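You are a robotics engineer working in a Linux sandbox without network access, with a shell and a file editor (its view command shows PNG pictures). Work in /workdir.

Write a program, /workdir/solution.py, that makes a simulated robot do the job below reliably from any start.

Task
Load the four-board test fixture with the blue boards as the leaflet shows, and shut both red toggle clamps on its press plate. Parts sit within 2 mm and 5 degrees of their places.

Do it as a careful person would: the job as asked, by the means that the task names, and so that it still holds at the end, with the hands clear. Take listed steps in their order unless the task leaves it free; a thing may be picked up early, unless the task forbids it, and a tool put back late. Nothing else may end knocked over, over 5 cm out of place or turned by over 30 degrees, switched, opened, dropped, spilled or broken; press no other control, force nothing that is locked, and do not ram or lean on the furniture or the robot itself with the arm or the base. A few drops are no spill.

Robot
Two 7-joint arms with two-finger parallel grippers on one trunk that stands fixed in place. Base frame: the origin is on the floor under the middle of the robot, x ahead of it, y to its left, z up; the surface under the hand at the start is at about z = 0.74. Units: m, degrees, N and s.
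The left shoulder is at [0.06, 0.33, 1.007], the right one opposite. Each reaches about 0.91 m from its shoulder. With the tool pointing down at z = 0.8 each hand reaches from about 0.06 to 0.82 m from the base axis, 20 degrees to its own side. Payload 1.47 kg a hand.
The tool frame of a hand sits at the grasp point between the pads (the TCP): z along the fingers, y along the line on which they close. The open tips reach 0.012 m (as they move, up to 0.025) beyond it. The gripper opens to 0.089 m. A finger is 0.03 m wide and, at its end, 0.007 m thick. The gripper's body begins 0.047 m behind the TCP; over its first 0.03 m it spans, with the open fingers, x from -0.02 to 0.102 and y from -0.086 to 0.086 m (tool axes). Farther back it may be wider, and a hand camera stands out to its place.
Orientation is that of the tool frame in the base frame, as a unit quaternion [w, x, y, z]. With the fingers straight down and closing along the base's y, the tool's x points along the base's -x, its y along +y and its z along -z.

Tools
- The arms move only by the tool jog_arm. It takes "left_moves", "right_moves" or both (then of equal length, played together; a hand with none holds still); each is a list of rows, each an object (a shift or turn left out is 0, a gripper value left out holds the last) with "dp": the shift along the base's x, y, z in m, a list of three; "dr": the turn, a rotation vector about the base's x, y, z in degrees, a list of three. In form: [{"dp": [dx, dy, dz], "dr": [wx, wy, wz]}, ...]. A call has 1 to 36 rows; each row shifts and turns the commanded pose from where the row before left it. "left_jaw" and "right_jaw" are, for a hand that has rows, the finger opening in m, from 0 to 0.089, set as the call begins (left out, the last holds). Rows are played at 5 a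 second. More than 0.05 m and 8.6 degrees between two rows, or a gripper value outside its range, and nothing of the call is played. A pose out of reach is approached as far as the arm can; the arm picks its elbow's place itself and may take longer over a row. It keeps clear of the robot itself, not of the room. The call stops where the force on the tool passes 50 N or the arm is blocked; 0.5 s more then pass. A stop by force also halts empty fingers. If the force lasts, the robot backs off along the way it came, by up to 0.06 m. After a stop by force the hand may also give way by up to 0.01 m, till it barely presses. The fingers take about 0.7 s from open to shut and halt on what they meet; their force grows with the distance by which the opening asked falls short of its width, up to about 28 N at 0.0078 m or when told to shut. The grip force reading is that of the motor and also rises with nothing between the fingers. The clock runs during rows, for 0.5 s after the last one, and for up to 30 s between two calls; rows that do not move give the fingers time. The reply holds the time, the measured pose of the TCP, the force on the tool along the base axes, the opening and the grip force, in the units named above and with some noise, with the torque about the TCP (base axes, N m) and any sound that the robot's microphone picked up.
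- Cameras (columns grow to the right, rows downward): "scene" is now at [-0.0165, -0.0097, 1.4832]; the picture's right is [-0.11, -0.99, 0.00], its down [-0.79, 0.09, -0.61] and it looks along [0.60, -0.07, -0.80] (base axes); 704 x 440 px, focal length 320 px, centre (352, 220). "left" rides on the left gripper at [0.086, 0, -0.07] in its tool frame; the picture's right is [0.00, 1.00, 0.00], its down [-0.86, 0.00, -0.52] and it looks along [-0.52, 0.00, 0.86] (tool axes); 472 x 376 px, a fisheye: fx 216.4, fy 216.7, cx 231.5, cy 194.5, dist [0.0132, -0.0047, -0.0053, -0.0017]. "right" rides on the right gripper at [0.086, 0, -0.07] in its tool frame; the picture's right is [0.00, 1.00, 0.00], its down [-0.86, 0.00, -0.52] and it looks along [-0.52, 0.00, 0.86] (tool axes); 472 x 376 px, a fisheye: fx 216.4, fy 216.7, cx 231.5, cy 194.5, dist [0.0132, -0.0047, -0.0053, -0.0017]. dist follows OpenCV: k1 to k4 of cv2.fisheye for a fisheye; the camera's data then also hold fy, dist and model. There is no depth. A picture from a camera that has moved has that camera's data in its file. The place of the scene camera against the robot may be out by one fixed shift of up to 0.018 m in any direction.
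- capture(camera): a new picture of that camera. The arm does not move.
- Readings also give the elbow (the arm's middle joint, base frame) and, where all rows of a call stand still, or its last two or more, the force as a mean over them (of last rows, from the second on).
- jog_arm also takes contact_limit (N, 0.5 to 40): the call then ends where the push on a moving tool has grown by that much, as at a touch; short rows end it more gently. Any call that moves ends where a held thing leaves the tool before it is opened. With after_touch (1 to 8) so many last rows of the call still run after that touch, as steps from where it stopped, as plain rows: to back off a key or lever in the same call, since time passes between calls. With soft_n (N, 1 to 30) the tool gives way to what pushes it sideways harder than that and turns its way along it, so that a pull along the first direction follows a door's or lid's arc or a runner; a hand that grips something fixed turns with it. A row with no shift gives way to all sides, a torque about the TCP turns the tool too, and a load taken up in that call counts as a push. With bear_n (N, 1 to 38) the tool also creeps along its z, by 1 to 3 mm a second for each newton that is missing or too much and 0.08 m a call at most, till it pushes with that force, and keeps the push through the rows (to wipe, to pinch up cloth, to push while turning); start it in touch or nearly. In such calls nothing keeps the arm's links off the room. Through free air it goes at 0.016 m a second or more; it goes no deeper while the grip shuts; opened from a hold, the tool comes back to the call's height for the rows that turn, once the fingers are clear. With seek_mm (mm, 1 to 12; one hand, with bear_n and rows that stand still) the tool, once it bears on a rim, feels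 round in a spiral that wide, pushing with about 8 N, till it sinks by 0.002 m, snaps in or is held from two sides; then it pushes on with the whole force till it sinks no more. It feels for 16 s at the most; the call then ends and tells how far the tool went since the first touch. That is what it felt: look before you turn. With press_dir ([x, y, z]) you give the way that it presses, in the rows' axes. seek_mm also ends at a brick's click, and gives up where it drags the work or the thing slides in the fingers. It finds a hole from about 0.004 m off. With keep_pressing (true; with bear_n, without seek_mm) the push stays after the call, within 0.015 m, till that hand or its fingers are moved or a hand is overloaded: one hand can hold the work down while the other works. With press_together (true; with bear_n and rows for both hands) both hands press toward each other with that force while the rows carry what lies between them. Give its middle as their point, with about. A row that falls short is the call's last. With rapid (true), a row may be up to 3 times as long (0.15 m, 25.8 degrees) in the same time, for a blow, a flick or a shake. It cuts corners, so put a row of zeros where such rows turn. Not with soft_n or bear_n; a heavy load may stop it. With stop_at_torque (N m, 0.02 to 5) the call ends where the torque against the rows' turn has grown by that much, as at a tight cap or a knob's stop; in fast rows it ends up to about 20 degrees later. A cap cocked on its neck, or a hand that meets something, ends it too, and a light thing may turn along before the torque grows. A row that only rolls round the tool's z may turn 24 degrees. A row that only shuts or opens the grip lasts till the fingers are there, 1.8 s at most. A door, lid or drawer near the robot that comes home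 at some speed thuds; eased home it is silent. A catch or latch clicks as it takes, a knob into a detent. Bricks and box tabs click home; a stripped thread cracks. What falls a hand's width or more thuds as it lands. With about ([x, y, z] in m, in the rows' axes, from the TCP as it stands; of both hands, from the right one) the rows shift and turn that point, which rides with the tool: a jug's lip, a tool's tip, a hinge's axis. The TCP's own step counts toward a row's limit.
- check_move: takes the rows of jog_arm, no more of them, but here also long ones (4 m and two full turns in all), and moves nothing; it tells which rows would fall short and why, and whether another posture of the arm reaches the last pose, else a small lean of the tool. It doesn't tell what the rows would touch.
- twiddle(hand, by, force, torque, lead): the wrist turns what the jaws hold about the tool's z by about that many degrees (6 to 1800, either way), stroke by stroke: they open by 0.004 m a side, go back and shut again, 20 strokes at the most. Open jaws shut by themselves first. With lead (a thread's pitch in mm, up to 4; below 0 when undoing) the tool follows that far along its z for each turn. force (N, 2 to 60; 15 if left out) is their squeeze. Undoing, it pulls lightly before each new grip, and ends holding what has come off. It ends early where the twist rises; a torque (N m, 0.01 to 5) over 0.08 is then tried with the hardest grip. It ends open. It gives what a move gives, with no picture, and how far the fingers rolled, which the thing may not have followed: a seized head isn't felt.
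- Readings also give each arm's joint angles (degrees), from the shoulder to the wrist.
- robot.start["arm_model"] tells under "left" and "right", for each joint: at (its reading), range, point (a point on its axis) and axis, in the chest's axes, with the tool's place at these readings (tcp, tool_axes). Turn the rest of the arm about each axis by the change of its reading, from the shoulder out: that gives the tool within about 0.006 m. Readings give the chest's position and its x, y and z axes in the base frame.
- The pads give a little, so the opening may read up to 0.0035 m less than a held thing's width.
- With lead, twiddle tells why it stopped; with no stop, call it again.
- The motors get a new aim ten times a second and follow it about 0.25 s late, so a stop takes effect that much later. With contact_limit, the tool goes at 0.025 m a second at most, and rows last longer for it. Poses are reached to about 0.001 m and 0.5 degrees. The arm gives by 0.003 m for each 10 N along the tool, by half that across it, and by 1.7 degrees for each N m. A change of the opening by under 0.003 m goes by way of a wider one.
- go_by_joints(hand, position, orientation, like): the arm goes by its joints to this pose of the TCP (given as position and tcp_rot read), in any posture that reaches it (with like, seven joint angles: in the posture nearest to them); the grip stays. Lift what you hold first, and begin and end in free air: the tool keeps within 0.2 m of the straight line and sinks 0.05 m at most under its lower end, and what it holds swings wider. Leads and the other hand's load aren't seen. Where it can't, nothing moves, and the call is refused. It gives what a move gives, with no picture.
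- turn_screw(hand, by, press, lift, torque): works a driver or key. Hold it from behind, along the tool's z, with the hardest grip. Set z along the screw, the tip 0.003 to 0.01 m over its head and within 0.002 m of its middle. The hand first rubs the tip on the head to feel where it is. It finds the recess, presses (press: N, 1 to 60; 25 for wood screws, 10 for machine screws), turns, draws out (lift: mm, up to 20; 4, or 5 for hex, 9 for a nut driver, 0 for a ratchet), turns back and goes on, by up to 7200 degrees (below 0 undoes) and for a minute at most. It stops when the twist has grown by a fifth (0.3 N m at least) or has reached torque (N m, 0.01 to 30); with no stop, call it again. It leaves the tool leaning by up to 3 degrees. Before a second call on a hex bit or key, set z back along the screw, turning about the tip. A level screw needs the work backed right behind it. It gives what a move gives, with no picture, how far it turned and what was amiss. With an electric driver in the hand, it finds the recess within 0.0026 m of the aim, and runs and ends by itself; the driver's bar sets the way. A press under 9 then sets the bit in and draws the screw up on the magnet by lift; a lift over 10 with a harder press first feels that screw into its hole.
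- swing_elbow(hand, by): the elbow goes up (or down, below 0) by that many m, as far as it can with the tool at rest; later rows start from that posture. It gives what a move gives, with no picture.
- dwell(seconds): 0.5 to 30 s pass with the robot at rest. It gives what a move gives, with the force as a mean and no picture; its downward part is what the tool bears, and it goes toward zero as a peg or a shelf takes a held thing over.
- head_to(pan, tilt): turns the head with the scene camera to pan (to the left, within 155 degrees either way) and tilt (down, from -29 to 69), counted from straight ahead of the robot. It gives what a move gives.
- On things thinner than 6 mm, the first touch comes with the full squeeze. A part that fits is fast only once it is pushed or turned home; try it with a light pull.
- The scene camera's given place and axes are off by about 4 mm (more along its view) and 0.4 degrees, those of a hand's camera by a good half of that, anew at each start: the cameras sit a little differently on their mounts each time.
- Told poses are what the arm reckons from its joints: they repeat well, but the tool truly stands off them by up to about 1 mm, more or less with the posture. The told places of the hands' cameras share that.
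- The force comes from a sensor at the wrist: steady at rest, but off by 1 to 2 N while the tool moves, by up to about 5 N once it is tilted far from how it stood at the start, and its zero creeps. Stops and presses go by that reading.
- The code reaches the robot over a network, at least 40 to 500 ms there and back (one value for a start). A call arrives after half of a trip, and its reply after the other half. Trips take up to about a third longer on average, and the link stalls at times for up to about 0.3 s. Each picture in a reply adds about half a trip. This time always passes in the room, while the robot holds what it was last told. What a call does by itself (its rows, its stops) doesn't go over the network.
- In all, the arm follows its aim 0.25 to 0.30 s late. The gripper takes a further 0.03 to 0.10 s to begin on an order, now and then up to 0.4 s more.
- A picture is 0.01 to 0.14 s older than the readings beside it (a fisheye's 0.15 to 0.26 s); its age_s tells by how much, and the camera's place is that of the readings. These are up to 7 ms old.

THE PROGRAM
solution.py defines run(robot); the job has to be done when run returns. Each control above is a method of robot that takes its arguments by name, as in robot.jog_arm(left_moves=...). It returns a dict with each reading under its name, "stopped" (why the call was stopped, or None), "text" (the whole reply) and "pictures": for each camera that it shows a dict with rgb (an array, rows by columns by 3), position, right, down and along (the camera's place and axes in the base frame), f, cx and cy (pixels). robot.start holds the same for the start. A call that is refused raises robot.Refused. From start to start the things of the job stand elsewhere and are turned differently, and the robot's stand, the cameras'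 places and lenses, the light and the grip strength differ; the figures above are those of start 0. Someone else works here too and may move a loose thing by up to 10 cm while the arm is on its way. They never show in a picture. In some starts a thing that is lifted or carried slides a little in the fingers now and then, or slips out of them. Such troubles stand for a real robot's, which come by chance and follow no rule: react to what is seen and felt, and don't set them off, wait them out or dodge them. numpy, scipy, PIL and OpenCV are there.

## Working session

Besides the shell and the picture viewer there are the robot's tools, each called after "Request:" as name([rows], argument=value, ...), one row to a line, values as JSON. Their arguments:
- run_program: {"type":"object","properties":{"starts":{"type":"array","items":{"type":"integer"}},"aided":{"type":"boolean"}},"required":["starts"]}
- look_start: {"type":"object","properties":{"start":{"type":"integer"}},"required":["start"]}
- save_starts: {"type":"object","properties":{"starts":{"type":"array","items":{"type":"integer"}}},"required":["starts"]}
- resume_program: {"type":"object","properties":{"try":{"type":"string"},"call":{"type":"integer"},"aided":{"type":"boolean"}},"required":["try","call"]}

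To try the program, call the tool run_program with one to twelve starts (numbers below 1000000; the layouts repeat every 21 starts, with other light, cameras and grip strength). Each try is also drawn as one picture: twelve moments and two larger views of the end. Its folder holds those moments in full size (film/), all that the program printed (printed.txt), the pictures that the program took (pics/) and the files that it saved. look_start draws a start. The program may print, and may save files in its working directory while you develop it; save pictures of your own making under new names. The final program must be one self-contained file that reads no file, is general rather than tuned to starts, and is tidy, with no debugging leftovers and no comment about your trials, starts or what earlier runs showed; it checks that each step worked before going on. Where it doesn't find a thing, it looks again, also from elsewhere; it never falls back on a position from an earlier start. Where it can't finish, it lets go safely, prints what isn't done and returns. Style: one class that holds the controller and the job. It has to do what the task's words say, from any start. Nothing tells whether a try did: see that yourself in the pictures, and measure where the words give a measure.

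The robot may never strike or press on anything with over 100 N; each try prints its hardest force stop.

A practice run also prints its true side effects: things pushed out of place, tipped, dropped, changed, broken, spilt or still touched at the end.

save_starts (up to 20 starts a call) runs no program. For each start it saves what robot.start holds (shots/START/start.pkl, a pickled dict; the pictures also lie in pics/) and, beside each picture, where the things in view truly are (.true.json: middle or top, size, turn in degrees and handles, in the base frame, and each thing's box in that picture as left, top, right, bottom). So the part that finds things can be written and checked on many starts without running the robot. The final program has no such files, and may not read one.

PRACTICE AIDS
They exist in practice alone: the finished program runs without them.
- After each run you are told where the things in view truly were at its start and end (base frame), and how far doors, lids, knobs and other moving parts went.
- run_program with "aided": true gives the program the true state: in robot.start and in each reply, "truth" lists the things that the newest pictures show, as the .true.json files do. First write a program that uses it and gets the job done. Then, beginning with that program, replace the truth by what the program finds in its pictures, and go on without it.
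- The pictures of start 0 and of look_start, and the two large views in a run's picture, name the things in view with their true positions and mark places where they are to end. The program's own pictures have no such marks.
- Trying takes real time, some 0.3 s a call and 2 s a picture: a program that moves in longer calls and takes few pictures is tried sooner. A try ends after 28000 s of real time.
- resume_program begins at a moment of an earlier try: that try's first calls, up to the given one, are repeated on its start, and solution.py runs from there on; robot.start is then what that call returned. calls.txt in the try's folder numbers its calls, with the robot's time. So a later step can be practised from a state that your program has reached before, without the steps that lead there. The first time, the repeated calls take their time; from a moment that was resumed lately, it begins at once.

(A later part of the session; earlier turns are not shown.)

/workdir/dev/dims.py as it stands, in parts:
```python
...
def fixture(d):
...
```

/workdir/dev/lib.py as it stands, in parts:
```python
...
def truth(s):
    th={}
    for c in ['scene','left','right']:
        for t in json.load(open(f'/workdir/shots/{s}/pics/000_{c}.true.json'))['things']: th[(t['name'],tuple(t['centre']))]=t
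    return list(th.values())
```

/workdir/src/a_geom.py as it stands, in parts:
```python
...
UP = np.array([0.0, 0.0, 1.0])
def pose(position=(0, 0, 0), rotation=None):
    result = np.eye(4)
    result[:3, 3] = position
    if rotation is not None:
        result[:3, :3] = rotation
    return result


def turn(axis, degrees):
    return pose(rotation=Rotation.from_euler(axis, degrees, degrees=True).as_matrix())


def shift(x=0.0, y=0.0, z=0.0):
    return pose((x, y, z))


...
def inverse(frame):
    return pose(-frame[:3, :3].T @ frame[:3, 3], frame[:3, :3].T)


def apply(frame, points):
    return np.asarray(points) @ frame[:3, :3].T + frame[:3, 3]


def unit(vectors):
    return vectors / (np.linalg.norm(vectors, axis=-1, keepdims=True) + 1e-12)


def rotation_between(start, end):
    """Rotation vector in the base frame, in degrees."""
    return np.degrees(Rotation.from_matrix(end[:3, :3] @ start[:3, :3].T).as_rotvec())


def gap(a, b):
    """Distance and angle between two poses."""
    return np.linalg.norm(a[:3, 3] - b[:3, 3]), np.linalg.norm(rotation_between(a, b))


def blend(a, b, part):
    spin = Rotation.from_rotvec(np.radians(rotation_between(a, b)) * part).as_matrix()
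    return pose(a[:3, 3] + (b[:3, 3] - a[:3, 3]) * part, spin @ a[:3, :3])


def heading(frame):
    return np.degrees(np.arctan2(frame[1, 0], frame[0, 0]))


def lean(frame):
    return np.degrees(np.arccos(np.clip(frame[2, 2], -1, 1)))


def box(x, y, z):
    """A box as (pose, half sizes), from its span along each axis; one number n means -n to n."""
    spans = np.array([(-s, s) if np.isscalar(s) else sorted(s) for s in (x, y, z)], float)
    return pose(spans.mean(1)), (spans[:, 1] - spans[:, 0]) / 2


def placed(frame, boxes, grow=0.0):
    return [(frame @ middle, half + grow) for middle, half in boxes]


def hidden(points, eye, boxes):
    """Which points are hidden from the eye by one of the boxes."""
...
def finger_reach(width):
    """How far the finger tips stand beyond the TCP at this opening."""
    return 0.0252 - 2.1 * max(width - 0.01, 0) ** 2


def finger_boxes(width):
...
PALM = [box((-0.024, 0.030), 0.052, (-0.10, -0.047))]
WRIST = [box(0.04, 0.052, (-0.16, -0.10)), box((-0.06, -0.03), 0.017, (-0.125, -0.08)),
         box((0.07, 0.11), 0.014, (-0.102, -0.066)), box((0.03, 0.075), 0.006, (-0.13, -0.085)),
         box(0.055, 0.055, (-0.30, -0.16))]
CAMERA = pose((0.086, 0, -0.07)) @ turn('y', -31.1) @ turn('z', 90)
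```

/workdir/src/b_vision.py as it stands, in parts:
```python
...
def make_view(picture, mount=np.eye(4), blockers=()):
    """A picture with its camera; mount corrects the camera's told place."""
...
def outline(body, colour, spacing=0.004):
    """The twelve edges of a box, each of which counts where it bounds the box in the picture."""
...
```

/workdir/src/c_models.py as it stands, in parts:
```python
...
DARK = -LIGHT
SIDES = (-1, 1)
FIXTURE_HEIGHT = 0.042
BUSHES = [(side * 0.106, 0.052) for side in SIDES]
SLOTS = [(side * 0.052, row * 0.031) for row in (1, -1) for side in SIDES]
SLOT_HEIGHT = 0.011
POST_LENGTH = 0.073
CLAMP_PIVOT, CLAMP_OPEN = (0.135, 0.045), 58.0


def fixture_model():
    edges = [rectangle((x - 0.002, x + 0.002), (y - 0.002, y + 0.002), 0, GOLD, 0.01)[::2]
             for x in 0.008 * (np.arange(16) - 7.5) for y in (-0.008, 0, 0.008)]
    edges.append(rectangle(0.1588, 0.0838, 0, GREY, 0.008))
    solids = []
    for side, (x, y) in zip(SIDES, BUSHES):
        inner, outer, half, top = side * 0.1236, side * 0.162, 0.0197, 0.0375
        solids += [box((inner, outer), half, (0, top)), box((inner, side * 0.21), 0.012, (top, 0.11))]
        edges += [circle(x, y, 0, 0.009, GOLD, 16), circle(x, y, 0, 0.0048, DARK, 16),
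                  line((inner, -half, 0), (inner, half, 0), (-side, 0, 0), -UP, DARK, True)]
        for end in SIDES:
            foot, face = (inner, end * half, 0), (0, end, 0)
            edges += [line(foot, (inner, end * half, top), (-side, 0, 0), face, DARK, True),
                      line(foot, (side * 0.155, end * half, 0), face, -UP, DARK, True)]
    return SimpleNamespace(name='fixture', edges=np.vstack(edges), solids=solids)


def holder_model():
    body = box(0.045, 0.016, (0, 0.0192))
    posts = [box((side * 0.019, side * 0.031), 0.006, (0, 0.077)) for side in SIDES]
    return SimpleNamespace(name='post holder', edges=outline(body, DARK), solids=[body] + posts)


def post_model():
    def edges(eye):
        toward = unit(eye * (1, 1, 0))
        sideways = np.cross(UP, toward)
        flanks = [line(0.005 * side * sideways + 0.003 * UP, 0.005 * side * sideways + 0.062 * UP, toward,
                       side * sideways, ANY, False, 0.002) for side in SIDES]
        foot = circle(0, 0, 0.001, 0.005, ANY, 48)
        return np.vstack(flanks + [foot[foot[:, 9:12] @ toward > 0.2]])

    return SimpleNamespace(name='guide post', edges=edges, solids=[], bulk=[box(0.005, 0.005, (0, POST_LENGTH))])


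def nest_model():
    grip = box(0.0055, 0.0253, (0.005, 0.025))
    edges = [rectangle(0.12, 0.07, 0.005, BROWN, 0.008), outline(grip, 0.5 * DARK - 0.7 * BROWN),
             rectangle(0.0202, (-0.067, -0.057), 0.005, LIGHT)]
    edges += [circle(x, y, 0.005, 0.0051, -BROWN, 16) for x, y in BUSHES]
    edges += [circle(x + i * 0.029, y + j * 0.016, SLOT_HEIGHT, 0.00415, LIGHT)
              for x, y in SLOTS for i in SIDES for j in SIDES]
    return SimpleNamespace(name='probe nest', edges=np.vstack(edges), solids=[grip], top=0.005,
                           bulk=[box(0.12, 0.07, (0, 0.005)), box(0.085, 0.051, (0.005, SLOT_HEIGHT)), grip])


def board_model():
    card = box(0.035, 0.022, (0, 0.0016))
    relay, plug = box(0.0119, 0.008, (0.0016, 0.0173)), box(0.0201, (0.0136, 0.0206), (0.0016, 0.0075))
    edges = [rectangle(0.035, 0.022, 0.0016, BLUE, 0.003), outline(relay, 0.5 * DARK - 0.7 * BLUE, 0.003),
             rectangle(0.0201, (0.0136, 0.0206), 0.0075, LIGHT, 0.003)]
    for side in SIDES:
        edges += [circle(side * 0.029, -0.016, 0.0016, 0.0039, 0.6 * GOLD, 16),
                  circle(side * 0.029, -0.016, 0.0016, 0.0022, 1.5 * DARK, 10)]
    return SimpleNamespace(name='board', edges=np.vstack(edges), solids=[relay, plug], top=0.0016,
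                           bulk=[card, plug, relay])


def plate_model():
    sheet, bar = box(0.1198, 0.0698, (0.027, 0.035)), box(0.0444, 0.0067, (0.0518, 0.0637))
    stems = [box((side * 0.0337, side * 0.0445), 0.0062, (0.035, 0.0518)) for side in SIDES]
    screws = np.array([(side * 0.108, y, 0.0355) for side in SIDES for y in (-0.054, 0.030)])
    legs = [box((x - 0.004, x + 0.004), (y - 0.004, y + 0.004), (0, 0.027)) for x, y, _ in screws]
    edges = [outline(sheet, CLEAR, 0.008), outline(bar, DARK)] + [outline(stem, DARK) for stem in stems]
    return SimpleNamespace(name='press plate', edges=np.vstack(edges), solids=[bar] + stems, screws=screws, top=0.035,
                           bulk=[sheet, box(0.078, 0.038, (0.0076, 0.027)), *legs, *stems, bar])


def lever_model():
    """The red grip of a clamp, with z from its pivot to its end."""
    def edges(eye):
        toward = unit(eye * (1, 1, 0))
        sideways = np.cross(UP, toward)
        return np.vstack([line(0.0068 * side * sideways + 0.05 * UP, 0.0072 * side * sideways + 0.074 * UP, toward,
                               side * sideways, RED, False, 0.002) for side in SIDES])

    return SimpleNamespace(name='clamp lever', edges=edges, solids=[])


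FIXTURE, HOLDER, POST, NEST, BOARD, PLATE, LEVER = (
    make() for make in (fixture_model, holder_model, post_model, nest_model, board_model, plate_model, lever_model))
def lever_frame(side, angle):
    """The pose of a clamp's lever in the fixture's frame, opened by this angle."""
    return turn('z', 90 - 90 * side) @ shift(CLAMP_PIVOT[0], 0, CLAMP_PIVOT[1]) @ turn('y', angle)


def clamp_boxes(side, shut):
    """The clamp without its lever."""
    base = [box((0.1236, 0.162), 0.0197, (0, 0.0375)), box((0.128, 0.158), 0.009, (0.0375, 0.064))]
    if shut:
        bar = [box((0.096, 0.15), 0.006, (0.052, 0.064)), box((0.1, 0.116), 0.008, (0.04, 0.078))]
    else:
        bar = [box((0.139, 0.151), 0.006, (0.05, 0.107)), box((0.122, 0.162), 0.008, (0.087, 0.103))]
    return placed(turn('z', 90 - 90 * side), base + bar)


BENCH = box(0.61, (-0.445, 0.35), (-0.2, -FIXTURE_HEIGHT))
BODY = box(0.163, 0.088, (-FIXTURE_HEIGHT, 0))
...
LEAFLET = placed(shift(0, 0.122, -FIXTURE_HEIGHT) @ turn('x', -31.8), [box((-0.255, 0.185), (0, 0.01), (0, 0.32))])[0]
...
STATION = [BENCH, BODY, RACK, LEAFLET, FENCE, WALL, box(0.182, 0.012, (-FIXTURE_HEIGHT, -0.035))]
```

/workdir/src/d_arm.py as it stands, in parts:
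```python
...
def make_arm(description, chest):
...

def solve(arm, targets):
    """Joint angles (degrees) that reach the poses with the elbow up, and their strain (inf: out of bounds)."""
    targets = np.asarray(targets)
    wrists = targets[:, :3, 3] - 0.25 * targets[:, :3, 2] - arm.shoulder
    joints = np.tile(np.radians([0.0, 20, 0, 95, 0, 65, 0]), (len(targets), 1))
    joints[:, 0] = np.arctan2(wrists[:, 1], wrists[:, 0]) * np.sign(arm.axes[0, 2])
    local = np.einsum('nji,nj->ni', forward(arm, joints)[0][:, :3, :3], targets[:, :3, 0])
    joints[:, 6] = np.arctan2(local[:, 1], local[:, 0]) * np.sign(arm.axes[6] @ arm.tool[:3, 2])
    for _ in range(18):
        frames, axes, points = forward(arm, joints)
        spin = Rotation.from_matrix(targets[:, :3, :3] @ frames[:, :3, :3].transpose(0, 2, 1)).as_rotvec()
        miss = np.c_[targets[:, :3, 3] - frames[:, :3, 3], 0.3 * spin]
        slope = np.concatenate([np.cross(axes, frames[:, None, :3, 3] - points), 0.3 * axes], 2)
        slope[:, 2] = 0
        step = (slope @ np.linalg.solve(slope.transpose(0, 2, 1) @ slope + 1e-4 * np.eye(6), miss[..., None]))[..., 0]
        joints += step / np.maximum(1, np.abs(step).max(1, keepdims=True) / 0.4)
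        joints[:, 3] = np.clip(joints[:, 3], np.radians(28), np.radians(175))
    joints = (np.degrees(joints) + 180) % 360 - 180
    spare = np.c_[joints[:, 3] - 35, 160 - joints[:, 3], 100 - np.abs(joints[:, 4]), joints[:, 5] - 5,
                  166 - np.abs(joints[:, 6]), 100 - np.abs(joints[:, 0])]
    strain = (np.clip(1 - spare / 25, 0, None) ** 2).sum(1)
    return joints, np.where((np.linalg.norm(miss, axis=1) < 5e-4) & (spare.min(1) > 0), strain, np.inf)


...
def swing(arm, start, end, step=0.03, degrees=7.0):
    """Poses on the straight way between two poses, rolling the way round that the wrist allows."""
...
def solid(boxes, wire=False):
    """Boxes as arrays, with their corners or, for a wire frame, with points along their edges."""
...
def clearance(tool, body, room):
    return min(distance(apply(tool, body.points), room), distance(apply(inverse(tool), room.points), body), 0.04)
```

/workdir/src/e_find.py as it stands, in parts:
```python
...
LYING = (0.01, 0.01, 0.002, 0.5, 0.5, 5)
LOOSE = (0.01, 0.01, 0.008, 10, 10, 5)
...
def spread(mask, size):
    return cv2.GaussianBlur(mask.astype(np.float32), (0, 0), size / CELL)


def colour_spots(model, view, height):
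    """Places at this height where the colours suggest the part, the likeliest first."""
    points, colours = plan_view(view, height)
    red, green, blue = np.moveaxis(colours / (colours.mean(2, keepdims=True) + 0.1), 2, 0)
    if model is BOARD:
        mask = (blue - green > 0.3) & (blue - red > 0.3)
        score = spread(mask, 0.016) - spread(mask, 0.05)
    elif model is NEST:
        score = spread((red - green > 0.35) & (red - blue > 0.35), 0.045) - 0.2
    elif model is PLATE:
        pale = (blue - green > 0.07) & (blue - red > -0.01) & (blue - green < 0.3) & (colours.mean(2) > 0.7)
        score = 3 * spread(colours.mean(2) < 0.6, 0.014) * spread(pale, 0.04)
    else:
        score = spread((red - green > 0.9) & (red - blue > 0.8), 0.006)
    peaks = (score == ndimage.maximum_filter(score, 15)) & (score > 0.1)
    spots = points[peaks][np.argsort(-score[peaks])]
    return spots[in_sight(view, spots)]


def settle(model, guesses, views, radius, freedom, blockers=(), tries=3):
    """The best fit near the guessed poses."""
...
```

View /workdir/pics/m.png

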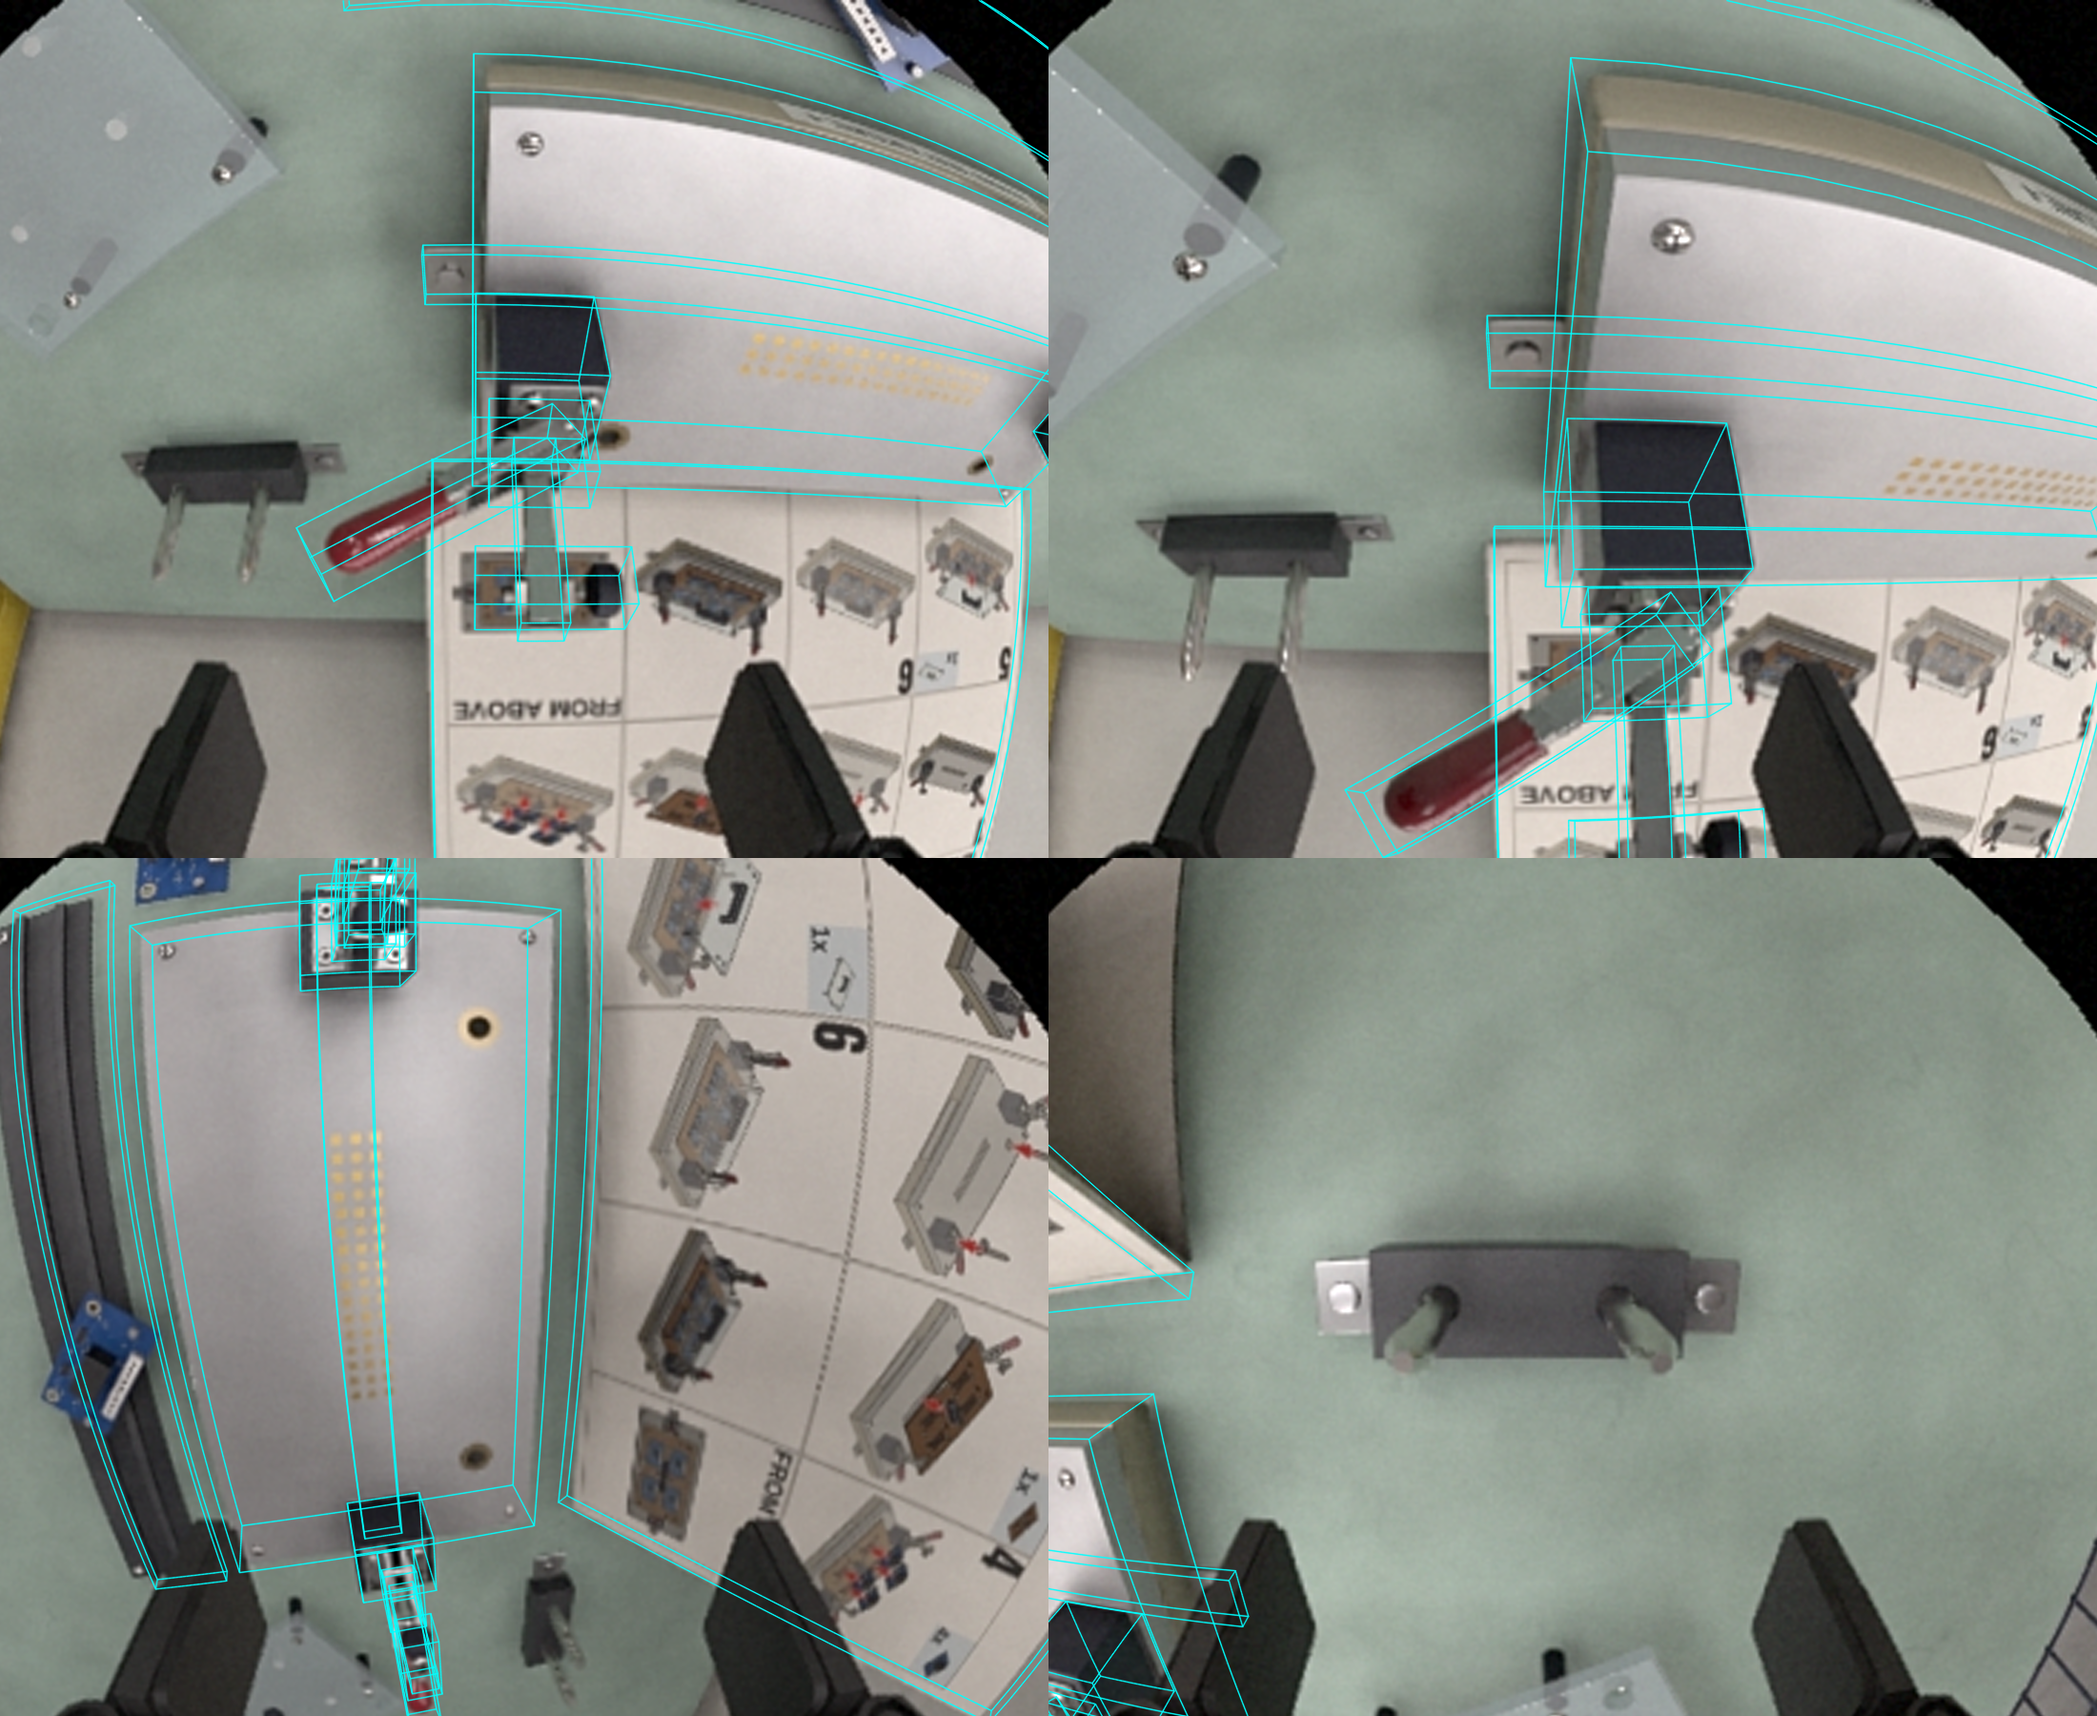

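```bash
cd /workdir && python - <<'EOF'
import re
s=open('src/c_models.py').read()
s=s.replace("box((0.122, 0.162), 0.008, (0.087, 0.103))","box((0.122, 0.168), 0.008, (0.087, 0.103))")
s=s.replace('''

def fixture_model():''','''

def grasps(roll, width, opening, low, high, tilts):
    """Ways to pinch an upright body in a part's middle between two heights, as tool poses in the part's frame."""
    pad = np.array([(x, 0, finger_reach(width) - z) for x in np.linspace(-0.015, 0.015, 31)
                    for z in np.linspace(0, 0.04, 41)])
    result = []
    for side in (0, 180):
        for tilt in tilts:
            spin = turn('z', roll + side) @ turn('y', 180 + tilt)
            touch = apply(spin, pad)
            rise = low - touch[:, 2].min()
            x, y, _ = touch[touch[:, 2] + rise < high].mean(0)
            result.append(SimpleNamespace(tool=shift(-x, -y, rise) @ spin, width=width, opening=opening, tilt=tilt))
    return result


def fixture_model():''')
s=s.replace('''    return SimpleNamespace(name='post holder', edges=outline(body, DARK), solids=[body] + posts)''',
'''    return SimpleNamespace(name='post holder', edges=outline(body, DARK), solids=[body] + posts, count=1, mark=0.015,
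                           bulk=[body, box(0.061, 0.009, (0, 0.006))], turns=range(0, 180, 6))''')
s=s.replace('''    return SimpleNamespace(name='guide post', edges=edges, solids=[], bulk=[box(0.005, 0.005, (0, POST_LENGTH))])''',
'''    return SimpleNamespace(
        name='guide post', edges=edges, solids=[], bulk=[box(0.005, 0.005, (0, POST_LENGTH))], count=2,
        grasps=grasps(0, 0.010, 0.026, 0.043, 0.068, range(-48, 49, 6))[:17], spins=range(0, 360, 15),
        seats=[shift(x, y, -BUSH_DEPTH) for x, y in BUSHES], entry=[(0, 0, BUSH_DEPTH + 0.012), (0, 0, BUSH_DEPTH + 0.004)])''')
s=s.replace('''    return SimpleNamespace(name='probe nest', edges=np.vstack(edges), solids=[grip], top=0.005,
                           bulk=[box(0.12, 0.07, (0, 0.005)), box(0.085, 0.051, (0.005, SLOT_HEIGHT)), grip])''',
'''    return SimpleNamespace(
        name='probe nest', edges=np.vstack(edges), solids=[grip], count=1, mark=0.018, turns=range(0, 360, 4),
        bulk=[box(0.12, 0.07, (0, 0.005)), box(0.085, 0.051, (0.005, SLOT_HEIGHT)), grip],
        grasps=grasps(90, 0.011, 0.022, 0.009, 0.025, range(-35, 36, 5)), spins=[0],
        seats=[shift()], entry=[(0, -0.11, 0.062), (0, 0, 0.062)])''')
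s=s.replace('''    return SimpleNamespace(name='board', edges=np.vstack(edges), solids=[relay, plug], top=0.0016,
                           bulk=[card, plug, relay])''',
'''    tilts = range(-42, 43, 7)
    return SimpleNamespace(
        name='board', edges=np.vstack(edges), solids=[relay, plug], count=4, mark=0.003, turns=range(0, 360, 10),
        bulk=[card, plug, relay], spins=[0],
        grasps=grasps(0, 0.016, 0.028, 0.0088, 0.0173, tilts) + grasps(90, 0.0238, 0.036, 0.0088, 0.0173, tilts),
        seats=[shift(x, y, SLOT_HEIGHT) for x, y in SLOTS], entry=[(0, 0, 0.024), (0, 0, 0.011)])''')
s=s.replace('''    return SimpleNamespace(name='press plate', edges=np.vstack(edges), solids=[bar] + stems, screws=screws, top=0.035,
                           bulk=[sheet, box(0.078, 0.038, (0.0076, 0.027)), *legs, *stems, bar])''',
'''    return SimpleNamespace(
        name='press plate', edges=np.vstack(edges), solids=[bar] + stems, screws=screws, count=1, mark=0.055,
        turns=range(0, 180, 4), bulk=[sheet, box(0.078, 0.038, (0.0076, 0.027)), *legs, *stems, bar],
        grasps=grasps(0, 0.0134, 0.034, 0.041, 0.0637, range(-35, 36, 5)), spins=[0],
        seats=[shift(z=0.005)], entry=[(0, -0.11, 0.03), (0, 0, 0.03)])''')
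s=s.replace('''    return SimpleNamespace(name='clamp lever', edges=edges, solids=[])''',
'''    return SimpleNamespace(name='clamp lever', edges=edges, solids=[], bulk=[box(0.007, 0.007, (0, 0.081))],
                           grasps=grasps(0, 0.013, 0.032, 0.056, 0.08, range(-50, 51, 10)))''')
s=s.replace("POST_LENGTH = 0.073\n","POST_LENGTH, BUSH_DEPTH, SOCKET_FLOOR = 0.073, 0.016, 0.004\n")
open('src/c_models.py','w').write(s)

s=open('src/e_find.py').read()
s=s.replace('''    if model is BOARD:
        mask''','''    dark = spread(colours.mean(2) < 0.6, 0.012)
    if model is BOARD:
        mask''')
s=s.replace('''        score = spread((red - green > 0.35) & (red - blue > 0.35), 0.045) - 0.2
''','''        dark = spread((colours.mean(2) < 0.6) & (red - blue < 0.3), 0.012)
        score = 3 * dark * (spread((red - green > 0.35) & (red - blue > 0.35), 0.035) - 0.3)
''')
s=s.replace('''        score = 3 * spread(colours.mean(2) < 0.6, 0.014) * spread(pale, 0.04)
''','''        score = 3 * dark * spread(pale, 0.04)
    elif model is HOLDER:
        score = spread(colours.mean(2) < 0.7, 0.016) - 1.5 * spread(colours.mean(2) < 0.7, 0.05)
''')
open('src/e_find.py','w').write(s)
EOF
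cat > src/f_job.py <<'EOF'


# ------------------------------------------------------------------ the controller and the job

HANDS = ('left', 'right')
WIDE = 0.089
HOVER = 0.045
PARKING = {hand: shift(0.34, side * 0.35, 1.06) @ turn('x', 180) for hand, side in zip(HANDS, (1, -1))}


class FixtureLoader:
    """Loads the fixture with one hand at a time while the other is parked. A step that fails raises RuntimeError."""

    def __init__(self, robot):
        self.robot, self.readings = robot, robot.start
        chest = pose(robot.start['chest position'], np.array(robot.start['chest axes'], float).T)
        self.arms = {hand: make_arm(robot.start['arm_model'][hand], chest) for hand in HANDS}
        self.mounts = {camera: np.eye(4) for camera in (*HANDS, 'scene')}
        self.hand = None
        self.held = None
        self.fixture = None
        self.levers = {side: CLAMP_OPEN for side in SIDES}
        self.things = []

    # ---- readings and moves

    def call(self, control, **arguments):
        try:
            reply = getattr(self.robot, control)(**arguments)
        except self.robot.Refused as refusal:
            raise RuntimeError(f'{control} was refused: {refusal}') from refusal
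        if 'left_position' in reply:
            self.readings = reply
        return reply

    def tool(self, hand=None):
        hand = hand or self.hand
        w, x, y, z = self.readings[f'{hand}_tcp_rot']
        return pose(self.readings[f'{hand}_position'], Rotation.from_quat((x, y, z, w)).as_matrix())

    def width(self, hand=None):
        return self.readings[f'{hand or self.hand}_grip_width']

    def play(self, poses, jaw=None, **options):
        """Moves the working hand through the poses, one a row; tells why it stopped early, or None."""
        rows = [{'dp': (b[:3, 3] - a[:3, 3]).tolist(), 'dr': rotation_between(a, b).tolist()}
                for a, b in zip([self.tool(), *poses], poses)]
        if jaw is not None:
            options[f'{self.hand}_jaw'] = jaw
        for first in range(0, len(rows), 36):
            stopped = self.call('jog_arm', **{f'{self.hand}_moves': rows[first:first + 36]}, **options)['stopped']
            if self.held and self.width() < 0.5 * self.held.grasp.width:
                lost, self.held = self.held, None
                self.forget(lost)
                raise RuntimeError(f'the {lost.model.name} slipped out of the fingers')
            if stopped:
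                return stopped
        return None

    def move(self, goal, step=0.02, **options):
        count = int(np.ceil(max(gap(self.tool(), goal)[0] / step, gap(self.tool(), goal)[1] / 5, 1e-6)))
        return self.play([blend(self.tool(), goal, (k + 1) / count) for k in range(count)] + [goal], **options)

    def move_exactly(self, goal, step=0.01, **options):
        """Moves to the goal and takes up what the joints' play leaves over."""
        stopped = self.move(goal, step, **options)
        for _ in range(3):
            miss, angle = gap(self.tool(), goal)
            if stopped or (miss < 0.00035 and angle < 0.3):
                break
            stopped = self.move(goal, step, **options)
        return stopped

    def set_jaw(self, opening):
        self.play([self.tool()] * 3, opening)

    def reset_posture(self, hand):
        x, y, z, w = Rotation.from_matrix(PARKING[hand][:3, :3]).as_quat()
        self.call('go_by_joints', hand=hand, position=PARKING[hand][:3, 3].tolist(), orientation=[w, x, y, z],
                  like=solve(self.arms[hand], [PARKING[hand]])[0][0].tolist())

    def use(self, hand):
        """Makes this the working hand (or none), after parking the one that worked before."""
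        if self.hand not in (hand, None):
            self.travel(PARKING[self.hand], WIDE)
            wanted = solve(self.arms[self.hand], [PARKING[self.hand]])[0][0]
            if np.abs(wanted - self.readings[f'{self.hand}_joint angles']).max() > 20:
                self.reset_posture(self.hand)
        self.hand = hand

    # ---- what is in the way

    def clamps(self, without=None):
        boxes = []
        for side, angle in self.levers.items():
            boxes += clamp_boxes(side, angle < CLAMP_OPEN / 2)
            if side != without:
                boxes += placed(lever_frame(side, angle), LEVER.bulk)
        return placed(self.fixture, boxes)

    def room(self, hand, without=()):
        boxes = placed(self.fixture, STATION) + self.clamps()
        for thing in self.things:
            if thing is not self.held and all(thing is not other for other in without):
                boxes += placed(thing.frame, thing.model.bulk)
        return solid(boxes + placed(PARKING[HANDS[hand == 'left']], [box(0.13, 0.13, (-0.45, 0.04))]))

    def screens(self, thing=None):
        """The boxes that may hide this thing, or the fixture, from a camera."""
        boxes = self.clamps() + placed(self.fixture, [LEAFLET, box(0.158, 0.083, (-FIXTURE_HEIGHT, -0.002))])
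        for other in self.things:
            if other is not thing:
                boxes += placed(other.frame, PLATE.solids if other.model is PLATE else other.model.bulk)
        return boxes

    def route(self, hand, start, goal, body, room):
        """The lowest clear way between two poses, as rows of poses; None if there is none."""
        ends = [(end, clearance(end, body, room)) for end in (start, goal)]
        hang = max(end[2, 3] - apply(end, body.points)[:, 2].min() for end in (start, goal))

        def clear(tool):
            need = min(spare - 0.001 + 0.1 * gap(tool, end)[0] for end, spare in ends)
            return clearance(tool, body, room) > min(need, 0.014)

        lowest = self.fixture[2, 3] + 0.03 + hang
        nearby = np.linalg.norm(start[:2, 3] - goal[:2, 3]) < 0.05 and gap(start, goal)[1] < 40
        ways = [[start, goal]] if nearby or min(start[2, 3], goal[2, 3]) > lowest else []
        for height in lowest + np.array([0, 0.015, 0.03, 0.05, 0.07, 0.1, 0.13, 0.17, 0.22]):
            for first in ways_out(start, height - start[2, 3]):
                for last in ways_out(goal, height - goal[2, 3]):
                    middles = [[], [pose(first[:3, 3], last[:3, :3])], [shift(-0.1) @ last],
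                               [shift(-0.12) @ first, shift(-0.12) @ last]]
                    ways += [[start, first, *middle, last, goal] for middle in middles]
        for way in ways:
            rows = []
            for a, b in zip(way, way[1:]):
                if max(np.array(gap(a, b)) / (0.0005, 0.5)) > 1:
                    if not all(map(clear, swing(self.arms[hand], a, b, 0.012, 7))):
                        break
                    rows += swing(self.arms[hand], a, b, 0.035, 8) + [b]
            else:
                joints, strain = solve(self.arms[hand], rows + [goal], slack=6)
                if np.isfinite(strain).all() and np.abs(np.diff(joints, axis=0)).max(initial=0) < 45:
                    return rows + [goal]
        return None

    def travel(self, goal, jaw=None):
        """Takes the working hand, with what it holds, round everything to the goal."""
        load = placed(self.held.in_hand, self.held.model.bulk) if self.held else []
        body = gripper(max(self.width(), jaw or 0), load)
        rows = self.route(self.hand, self.tool(), goal, body, self.room(self.hand))
        if rows is None:
            raise RuntimeError(f'the {self.hand} hand has no clear way')
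        stopped = self.play(rows, jaw)
        if stopped or gap(self.tool(), goal)[0] > 0.006:
            raise RuntimeError(f'the {self.hand} hand did not get there: {stopped}')

    # ---- looking

    def view_of(self, camera, picture):
        blockers = []
        for hand in HANDS:
            own = finger_boxes(self.width(hand)) + PALM
            blockers += placed(self.tool(hand), own if hand == camera else own + WRIST, 0.003)
        return make_view(picture, self.mounts[camera], blockers)

    def capture(self, camera=None):
        camera = camera or self.hand
        if self.held:
            self.held.frame = self.tool() @ self.held.in_hand
        return self.view_of(camera, self.call('capture', camera=camera)['pictures'][camera])

    def look_at(self, point, distance, hands=HANDS, unlike=()):
        """A picture of the point from the easiest free place that differs from those of the given views."""
        options = []
        for hand in hands:
            arm, room, body = self.arms[hand], self.room(hand), gripper(WIDE)
            outward = heading(pose(rotation=np.outer(point - arm.shoulder, (1, 0, 0))))
            tools = [viewpoint(point, distance, turn('z', outward) @ turn('y', 180 - tilt) @ turn('z', roll))
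                     for tilt in (-15, 0, 15, 30, 45) for roll in range(30, 331, 30)]
            for tool, strain in zip(tools, solve(arm, tools)[1]):
                eye = tool @ CAMERA
                if np.isfinite(strain) and clearance(tool, body, room) > 0.025:
                    way, angle = gap(self.tool(hand), tool)
                    slant = np.degrees(np.arccos(unit(eye[:3, 3] - point)[2]))
                    cost = strain + 2 * way + angle / 200 + (slant / 45) ** 2 + 0.7 * (hand != self.hand)
                    cost += 3 * hidden(np.array([point + 0.02 * UP]), eye[:3, 3], self.clamps()).sum()
                    cost += 3 * sum(gap(eye, v.frame)[1] < 75 and gap(eye, v.frame)[0] < 0.2 for v in unlike)
                    options.append((cost, hand, tool))
        if not options:
            return None
        _, hand, tool = min(options, key=lambda option: option[0])
        self.use(hand)
        self.travel(tool, WIDE)
        return self.capture()

    def find_fixture(self):
        """Finds the fixture roughly by its two red levers."""
        for pan, tilt in ((0, 48), (-12, 40), (12, 40), (0, 58)):
            self.call('head_to', pan=pan, tilt=tilt)
            view = self.capture('scene')
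            top = BENCH_HEIGHT + FIXTURE_HEIGHT
            grip = apply(lever_frame(1, CLAMP_OPEN), 0.0625 * UP)
            spots = colour_spots(LEVER, view, top + grip[2])[:8]
            fits = []
            for left, right in ((a, b) for a in spots for b in spots if abs(a[1] - b[1] - 2 * grip[0]) < 0.04):
                guess = shift(*(left + right)[:2] / 2, top) @ turn('z', np.degrees(np.arctan2(*(right - left)[1::-1])))
                fits.append(settle(FIXTURE, [guess @ turn('z', a) for a in range(-4, 5, 2)], [view], 0.02, LYING))
            best = max(fits, key=lambda found: found.quality, default=None)
            if best and best.quality > 0.3:
                self.fixture = best.frame
                return view
        raise RuntimeError('the fixture was not found')

    def calibrate(self, hand):
        """Measures the fixture, and with it the true place of the hand's camera on its mount."""
        views = []
        for distance in (0.26, 0.2, 0.24, 0.28, 0.22):
            views.append(self.look_at(self.fixture[:3, 3], distance, [hand], views))
            if len(views) == 1:
                guesses = [self.fixture @ turn('z', a) for a in range(-3, 4)]
                self.fixture = settle(FIXTURE, guesses, views, 0.03, (0.01, 0.01, 0.01, 0.5, 0.5, 3)).frame
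            if len(views) >= 3:
                found = fit(FIXTURE, self.fixture, views, (0.005, 0.005, 0.005, 0.1, 0.1, 1), (8, 6, 4, 3, 2, 2, 1.5),
                            mount_freedom=(0.004, 0.004, 0.004, 0.5, 0.5, 0.5))
                if found.quality > 0.6:
                    self.fixture, self.mounts[hand] = found.frame, found.mount
                    for view in views:
                        view.frame = view.told @ found.mount
                    return views
        raise RuntimeError(f'the {hand} camera does not show the fixture clearly')

    def known(self, model):
        return [thing for thing in self.things if thing.model is model]

    def forget(self, thing):
        self.things = [other for other in self.things if other is not thing]

    def leads(self, model, view):
        """Places on the bench or the fixture where the view suggests a part of this kind that is not yet known."""
        taken = [b for t in self.things if model is not BOARD or t.model is BOARD for b in placed(t.frame, t.model.bulk)]
        if model is not BOARD:
            taken += placed(self.fixture, STATION[1:]) + self.clamps()
        places = []
        for level, support in ((-FIXTURE_HEIGHT, BENCH), (0.011, BODY)):
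            height = self.fixture[2, 3] + level
            for spot in colour_spots(model, view, height + model.mark):
                over = apply(inverse(self.fixture @ support[0]), spot)[:2]
                seen = not hidden(spot[None], view.frame[:3, 3], self.screens()[:-1]).any()
                if (np.abs(over) < support[1][:2]).all() and seen and not under(spot, taken, 0.006):
                    places.append(np.r_[spot[:2], height])
        return places

    def spot(self, view, models):
        """Notes the parts of these kinds that the view shows and that were not known."""
        for model in models:
            for place in self.leads(model, view)[:6]:
                others = self.known(model)
                if len(others) < model.count and all(np.linalg.norm(t.frame[:3, 3] - place) > 0.035 for t in others):
                    found = settle(model, [shift(*place) @ turn('z', a) for a in model.turns], [view], 0.02,
                                   LOOSE if model is BOARD else LYING, self.screens())
                    if found.quality > 0.55 and found.count > 40 and all(gap(t.frame, found.frame)[0] > 0.02 for t in others):
                        self.things.append(SimpleNamespace(model=model, frame=found.frame, seat=None))

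    def search(self, model, first=()):
        """Looks till all parts of this kind are known: where the head's camera hints, then all over the bench."""
        def places():
            yield from first
            self.use(None) if first else None
            yield from self.leads(model, self.capture('scene'))[:4]
            yield from apply(self.fixture, [(x, y, -FIXTURE_HEIGHT) for x, y in (
                (0, -0.22), (-0.28, -0.25), (-0.42, -0.1), (-0.27, 0.03), (0, 0), (0.27, 0.05), (0.42, -0.1), (0.28, -0.25))])

        views = []
        for place in places() if len(self.known(model)) < model.count else ():
            if not under(place, [b for t in self.known(model) for b in placed(t.frame, model.bulk)], 0.006):
                view = self.look_at(place, 0.26, unlike=views[-1:])
                if view:
                    views.append(view)
                    self.spot(view, (BOARD, NEST, PLATE, HOLDER))
            if len(self.known(model)) == model.count:
                break

    # ---- planning a grasp

    def effort(self, hand, model, frames, room, offsets=None):
        """For each pose of the part and each grasp: its cost, the tool's pose, and the way that it comes from."""
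        tools = np.array([frame @ turn('z', spin) @ grasp.tool
                          for frame in frames for grasp in model.grasps for spin in model.spins])
        costs, aboves = solve(self.arms[hand], tools)[1], tools.copy()
        for index in np.flatnonzero(np.isfinite(costs)):
            grasp, tool = model.grasps[index // len(model.spins) % len(model.grasps)], tools[index]
            spare = clearance(tool, gripper(grasp.opening), room)
            if offsets is None:
                ways = [[above] for above in ways_out(tool, HOVER)[:1 if model is POST else 2]]
            else:
                ways = [[shift(*self.fixture[:3, :3] @ offset) @ tool for offset in offsets]]
            spares = [min(clearance(blend(tool, above, part), gripper(grasp.opening), room)
                          for above in way for part in (0.5, 1)) for way in ways]
            best = int(np.argmax(np.minimum(spares, 0.01)))
            spare, aboves[index] = min(spare, spares[best]), ways[best][0]
            costs[index] += (max(0, 1 - spare / 0.008) * 1.5) ** 2 if spare > 0.001 else np.inf
        costs = np.maximum(costs, solve(self.arms[hand], aboves)[1]).reshape(len(frames), len(model.grasps), -1)
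        chosen = costs.argmin(2) + len(model.spins) * np.arange(costs[..., 0].size).reshape(costs.shape[:2])
        return SimpleNamespace(costs=costs.min(2), tools=tools[chosen], aboves=aboves[chosen])

    def plan(self, thing, goals, entry):
        """The best hand and grasp for taking the thing to one of the goals; None if there is none."""
        model, options = thing.model, []
        for hand in HANDS:
            room = self.room(hand, [thing])
            take = self.effort(hand, model, [thing.frame], room)
            if not np.isfinite(take.costs).any():
                continue
            give = self.effort(hand, model, goals, room, entry)
            costs = take.costs + give.costs + [(grasp.tilt / 35) ** 2 for grasp in model.grasps]
            for g, k in np.argwhere(np.isfinite(costs)):
                options.append(SimpleNamespace(
                    cost=costs[g, k] + 0.4 * (hand != self.hand), hand=hand, grasp=model.grasps[k], goal=g,
                    take=take.tools[0, k], above=take.aboves[0, k], give=give.tools[g, k], before=give.aboves[g, k]))
        for option in sorted(options, key=lambda option: option.cost)[:6]:
            body = gripper(option.grasp.width, placed(inverse(option.take) @ thing.frame, model.bulk))
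            if self.route(option.hand, option.above, option.before, body, self.room(option.hand, [thing])):
                return option
        return None
EOF
python - <<'EOF'
s=open('/workdir/src/d_arm.py').read()
s=s.replace('''def solve(arm, targets):
    """Joint angles (degrees) that reach the poses with the elbow up, and their strain (inf: out of bounds)."""''','''def solve(arm, targets, slack=0):
    """Joint angles (degrees) that reach the poses with the elbow up, and their strain (inf: out of bounds)."""''')
s=s.replace("(spare.min(1) > 0), strain","(spare.min(1) > -slack), strain")
s+='''

def under(point, boxes, margin):
    """Whether the point, seen from above, lies in one of the boxes."""
    return hidden(np.array([point - UP * 0.3]), point + UP * 0.1, placed(np.eye(4), boxes, margin))[0]


@functools.lru_cache(maxsize=64)
def bare_gripper(width):
    return solid(finger_boxes(width) + PALM + WRIST, wire=True)


def gripper(width, load=()):
    return solid(finger_boxes(width) + PALM + WRIST + load, wire=True) if load else bare_gripper(round(width, 3))


def ways_out(tool, rise):
    """The tool raised by so much: straight up and, if it leans, back along its fingers."""
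    if rise <= 0:
        return [tool]
    return [shift(z=rise) @ tool] + ([tool @ shift(z=rise / tool[2, 2])] if 100 < lean(tool) < 170 else [])


def viewpoint(point, distance, spin):
    """The tool's pose with this orientation that shows the point in the free part of its camera's picture."""
    return shift(*point - apply(spin @ CAMERA, distance * unit(np.array([0, -0.22, 1])))) @ spin
'''
open('/workdir/src/d_arm.py','w').write(s)
s=open('/workdir/src/a_geom.py').read()
s="import functools\n"+s
open('/workdir/src/a_geom.py','w').write(s)
s=open('/workdir/src/c_models.py').read()
s=s.replace("FIXTURE_HEIGHT = 0.042","BENCH_HEIGHT, FIXTURE_HEIGHT = 0.74, 0.042")
open('/workdir/src/c_models.py','w').write(s)
EOF
cat > dev/t_plan.py <<'EOF'
exec(open('dev/lib.py').read())
def setup(s):
    st=pickle.load(open(f'shots/{s}/start.pkl','rb')); T=truth(s)
    L=FixtureLoader(SimpleNamespace(start=st))
    pv=np.mean([t['pivot'] for t in T if 'toggle' in t['name']],0); L.fixture=shift(pv[0],pv[1],.782)@turn('z',-90)
    h=L.fixture[:2,3]+(.12,-.3); L.things.append(SimpleNamespace(model=HOLDER,frame=shift(*h,.74)@turn('z',90),seat=None))
    for d in (.025,-.025): L.things.append(SimpleNamespace(model=POST,frame=shift(h[0],h[1]+d,.744),seat=None))
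    for t in T:
        m={'timer board':BOARD,'probe nest':NEST,'press plate':PLATE}.get(t['name'])
        if m: L.things.append(SimpleNamespace(model=m,frame=shift(*t['centre'][:2],.74 if m is not BOARD else t['centre'][2]-.009)@turn('z',t['yaw']),seat=None))
    return L
if __name__=='__main__':
  for s in map(int,sys.argv[1:]):
    L=setup(s); out=f'{s} {L.fixture[:2,3].round(2)}: '; t0=time.time()
    for m in (POST,NEST,BOARD,PLATE):
        free=list(range(len(m.seats)))
        for th in L.known(m):
            fr=free[:1] if m is POST else free
            p=L.plan(th,[L.fixture@m.seats[k] for k in fr],m.entry)
            if p is None: out+=f' {m.name}:NONE'; k=free[0]
            else: k=fr[p.goal]; L.hand=p.hand; out+=f' {m.name.split()[-1][:2]}{k}{p.hand[0]}[{p.cost:.1f} t{p.grasp.tilt}]'
            free.remove(k); th.frame=L.fixture@m.seats[k]
    print(out,round(time.time()-t0,1),flush=True)
EOF
python dev/t_plan.py 0 1 2 3 4 5 6 7 8 9 10 > /tmp/a.txt & python dev/t_plan.py 11 12 13 14 15 16 17 18 19 20 > /tmp/b.txt; wait; cat /tmp/a.txt /tmp/b.txt
```

```text
0 [ 0.64 -0.05]:  po0r[0.6 t12] po1r[0.0 t-6] ne0l[0.4 t0] bo2l[0.0 t0] bo3l[0.7 t21] bo0l[0.0 t0] bo1r[0.4 t0] pl0r[0.0 t0] 26.4
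1 [0.64 0.  ]:  po0r[0.9 t-24] po1r[0.0 t6] ne0l[0.4 t0] board:NONE bo2l[0.0 t0] board:NONE bo3l[0.0 t0] pl0r[0.4 t0] 21.5
2 [0.69 0.08]:  po0r[3.0 t48] po1r[0.3 t12] probe nest:NONE bo3r[0.0 t7] bo2r[0.4 t-21] bo1r[1.5 t14] bo0l[0.4 t0] pl0r[1.0 t25] 40.2
3 [ 0.64 -0.05]:  po0r[0.6 t12] po1r[0.0 t-6] ne0l[0.4 t0] bo2l[0.0 t0] bo0r[0.7 t-14] bo1r[0.0 t-7] bo3r[0.0 t0] pl0r[0.0 t0] 19.4
4 [ 0.64 -0.05]:  po0r[0.6 t12] po1r[0.0 t-6] ne0l[0.4 t0] bo2l[0.0 t0] bo0l[0.0 t0] bo3l[0.0 t7] bo1r[0.6 t-14] pl0r[0.0 t0] 22.0
5 [ 0.69 -0.05]:  po0r[1.2 t30] po1r[0.2 t12] ne0l[0.5 t-10] bo2l[0.0 t0] bo3l[0.2 t-14] bo0l[0.5 t7] bo1r[0.6 t7] pl0r[0.0 t0] 19.6
6 [ 0.69 -0.05]:  po0r[1.2 t30] po1r[0.2 t12] ne0l[0.5 t10] bo2l[0.0 t0] bo3l[0.2 t14] bo0l[0.4 t7] bo1r[0.6 t7] pl0r[0.0 t0] 21.6
7 [ 0.64 -0.05]:  po0r[0.6 t12] po1r[0.0 t-6] ne0l[0.4 t0] bo2l[0.0 t0] bo0l[0.0 t0] bo3l[0.0 t-7] bo1r[0.6 t-7] pl0r[0.0 t0] 18.0
8 [ 0.69 -0.05]:  po0r[1.2 t30] po1r[0.2 t12] ne0l[0.5 t10] bo2l[0.0 t0] bo3l[0.2 t-14] bo0l[0.6 t7] bo1r[0.5 t0] pl0r[0.0 t0] 26.4
9 [ 0.69 -0.1 ]:  po0r[0.9 t24] po1r[0.3 t12] ne0l[0.7 t-20] bo2l[0.1 t-7] bo1r[0.4 t0] bo3r[0.0 t0] bo0r[0.1 t7] pl0r[0.0 t0] 14.2
10 [0.64 0.1 ]:  po0r[2.0 t42] po1r[0.0 t6] ne0l[0.4 t0] bo0l[0.2 t-14] bo2l[0.0 t-7] bo3l[0.0 t0] bo1l[0.0 t0] pl0r[0.5 t-10] 19.3
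11 [0.64 0.18]:  po0l[1.2 t30] po1r[0.6 t12] ne0l[0.4 t0] bo0l[0.0 t0] bo1l[0.0 t0] bo3r[0.5 t-7] bo2l[0.4 t0] pl0r[1.3 t25] 28.2
12 [0.64 0.  ]:  po0r[0.9 t-24] po1r[0.0 t6] ne0l[0.4 t0] bo0l[0.0 t-7] bo2l[0.0 t0] bo3l[0.0 t0] bo1l[0.1 t7] pl0r[0.4 t0] 24.3
13 [ 0.64 -0.05]:  po0r[0.6 t12] po1r[0.0 t-6] ne0l[0.4 t0] bo2l[0.0 t0] bo0l[0.0 t0] bo1r[0.5 t-7] bo3r[0.1 t-7] pl0r[0.0 t0] 27.5
14 [0.69 0.05]:  po0r[2.8 t-48] po1r[0.2 t12] ne0l[0.6 t-15] bo2l[0.0 t0] bo3l[0.0 t0] bo0l[0.2 t-14] bo1l[0.7 t-7] pl0r[0.8 t-15] 37.6
15 [0.69 0.  ]:  po0r[1.8 t-36] po1r[0.2 t12] ne0l[0.5 t-10] bo2l[0.0 t0] bo3l[0.2 t-14] bo0l[0.4 t7] bo1r[0.6 t7] pl0r[0.3 t5] 15.7
16 [0.64 0.1 ]:  po0r[2.0 t42] po1r[0.0 t6] ne0l[0.4 t0] bo0l[0.2 t-14] bo1l[0.0 t0] bo2l[0.0 t0] bo3l[0.0 t0] pl0r[0.5 t10] 17.4
17 [ 0.69 -0.1 ]:  po0r[0.9 t24] po1r[0.3 t12] probe nest:NONE bo1r[0.0 t0] bo2r[0.0 t0] bo3r[0.0 t0] bo0r[0.3 t14] pl0r[0.0 t0] 15.0
18 [0.64 0.  ]:  po0r[0.9 t-24] po1r[0.0 t6] ne0l[0.4 t0] bo2l[0.2 t0] bo0l[0.0 t0] bo3l[0.0 t-7] bo1l[0.1 t7] pl0r[0.5 t-10] 19.8
19 [0.64 0.1 ]:  po0r[2.0 t42] po1r[0.0 t6] ne0l[0.7 t-15] bo3l[0.3 t-14] bo0l[0.0 t0] bo1l[0.0 t0] bo2l[0.0 t0] pl0r[0.5 t10] 19.1
20 [0.69 0.05]:  po0r[2.8 t48] po1r[0.2 t12] ne0l[0.4 t0] bo2l[0.0 t0] bo3l[0.2 t-7] bo0l[0.2 t-14] bo1l[0.8 t-7] pl0r[0.8 t20] 33.7
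```

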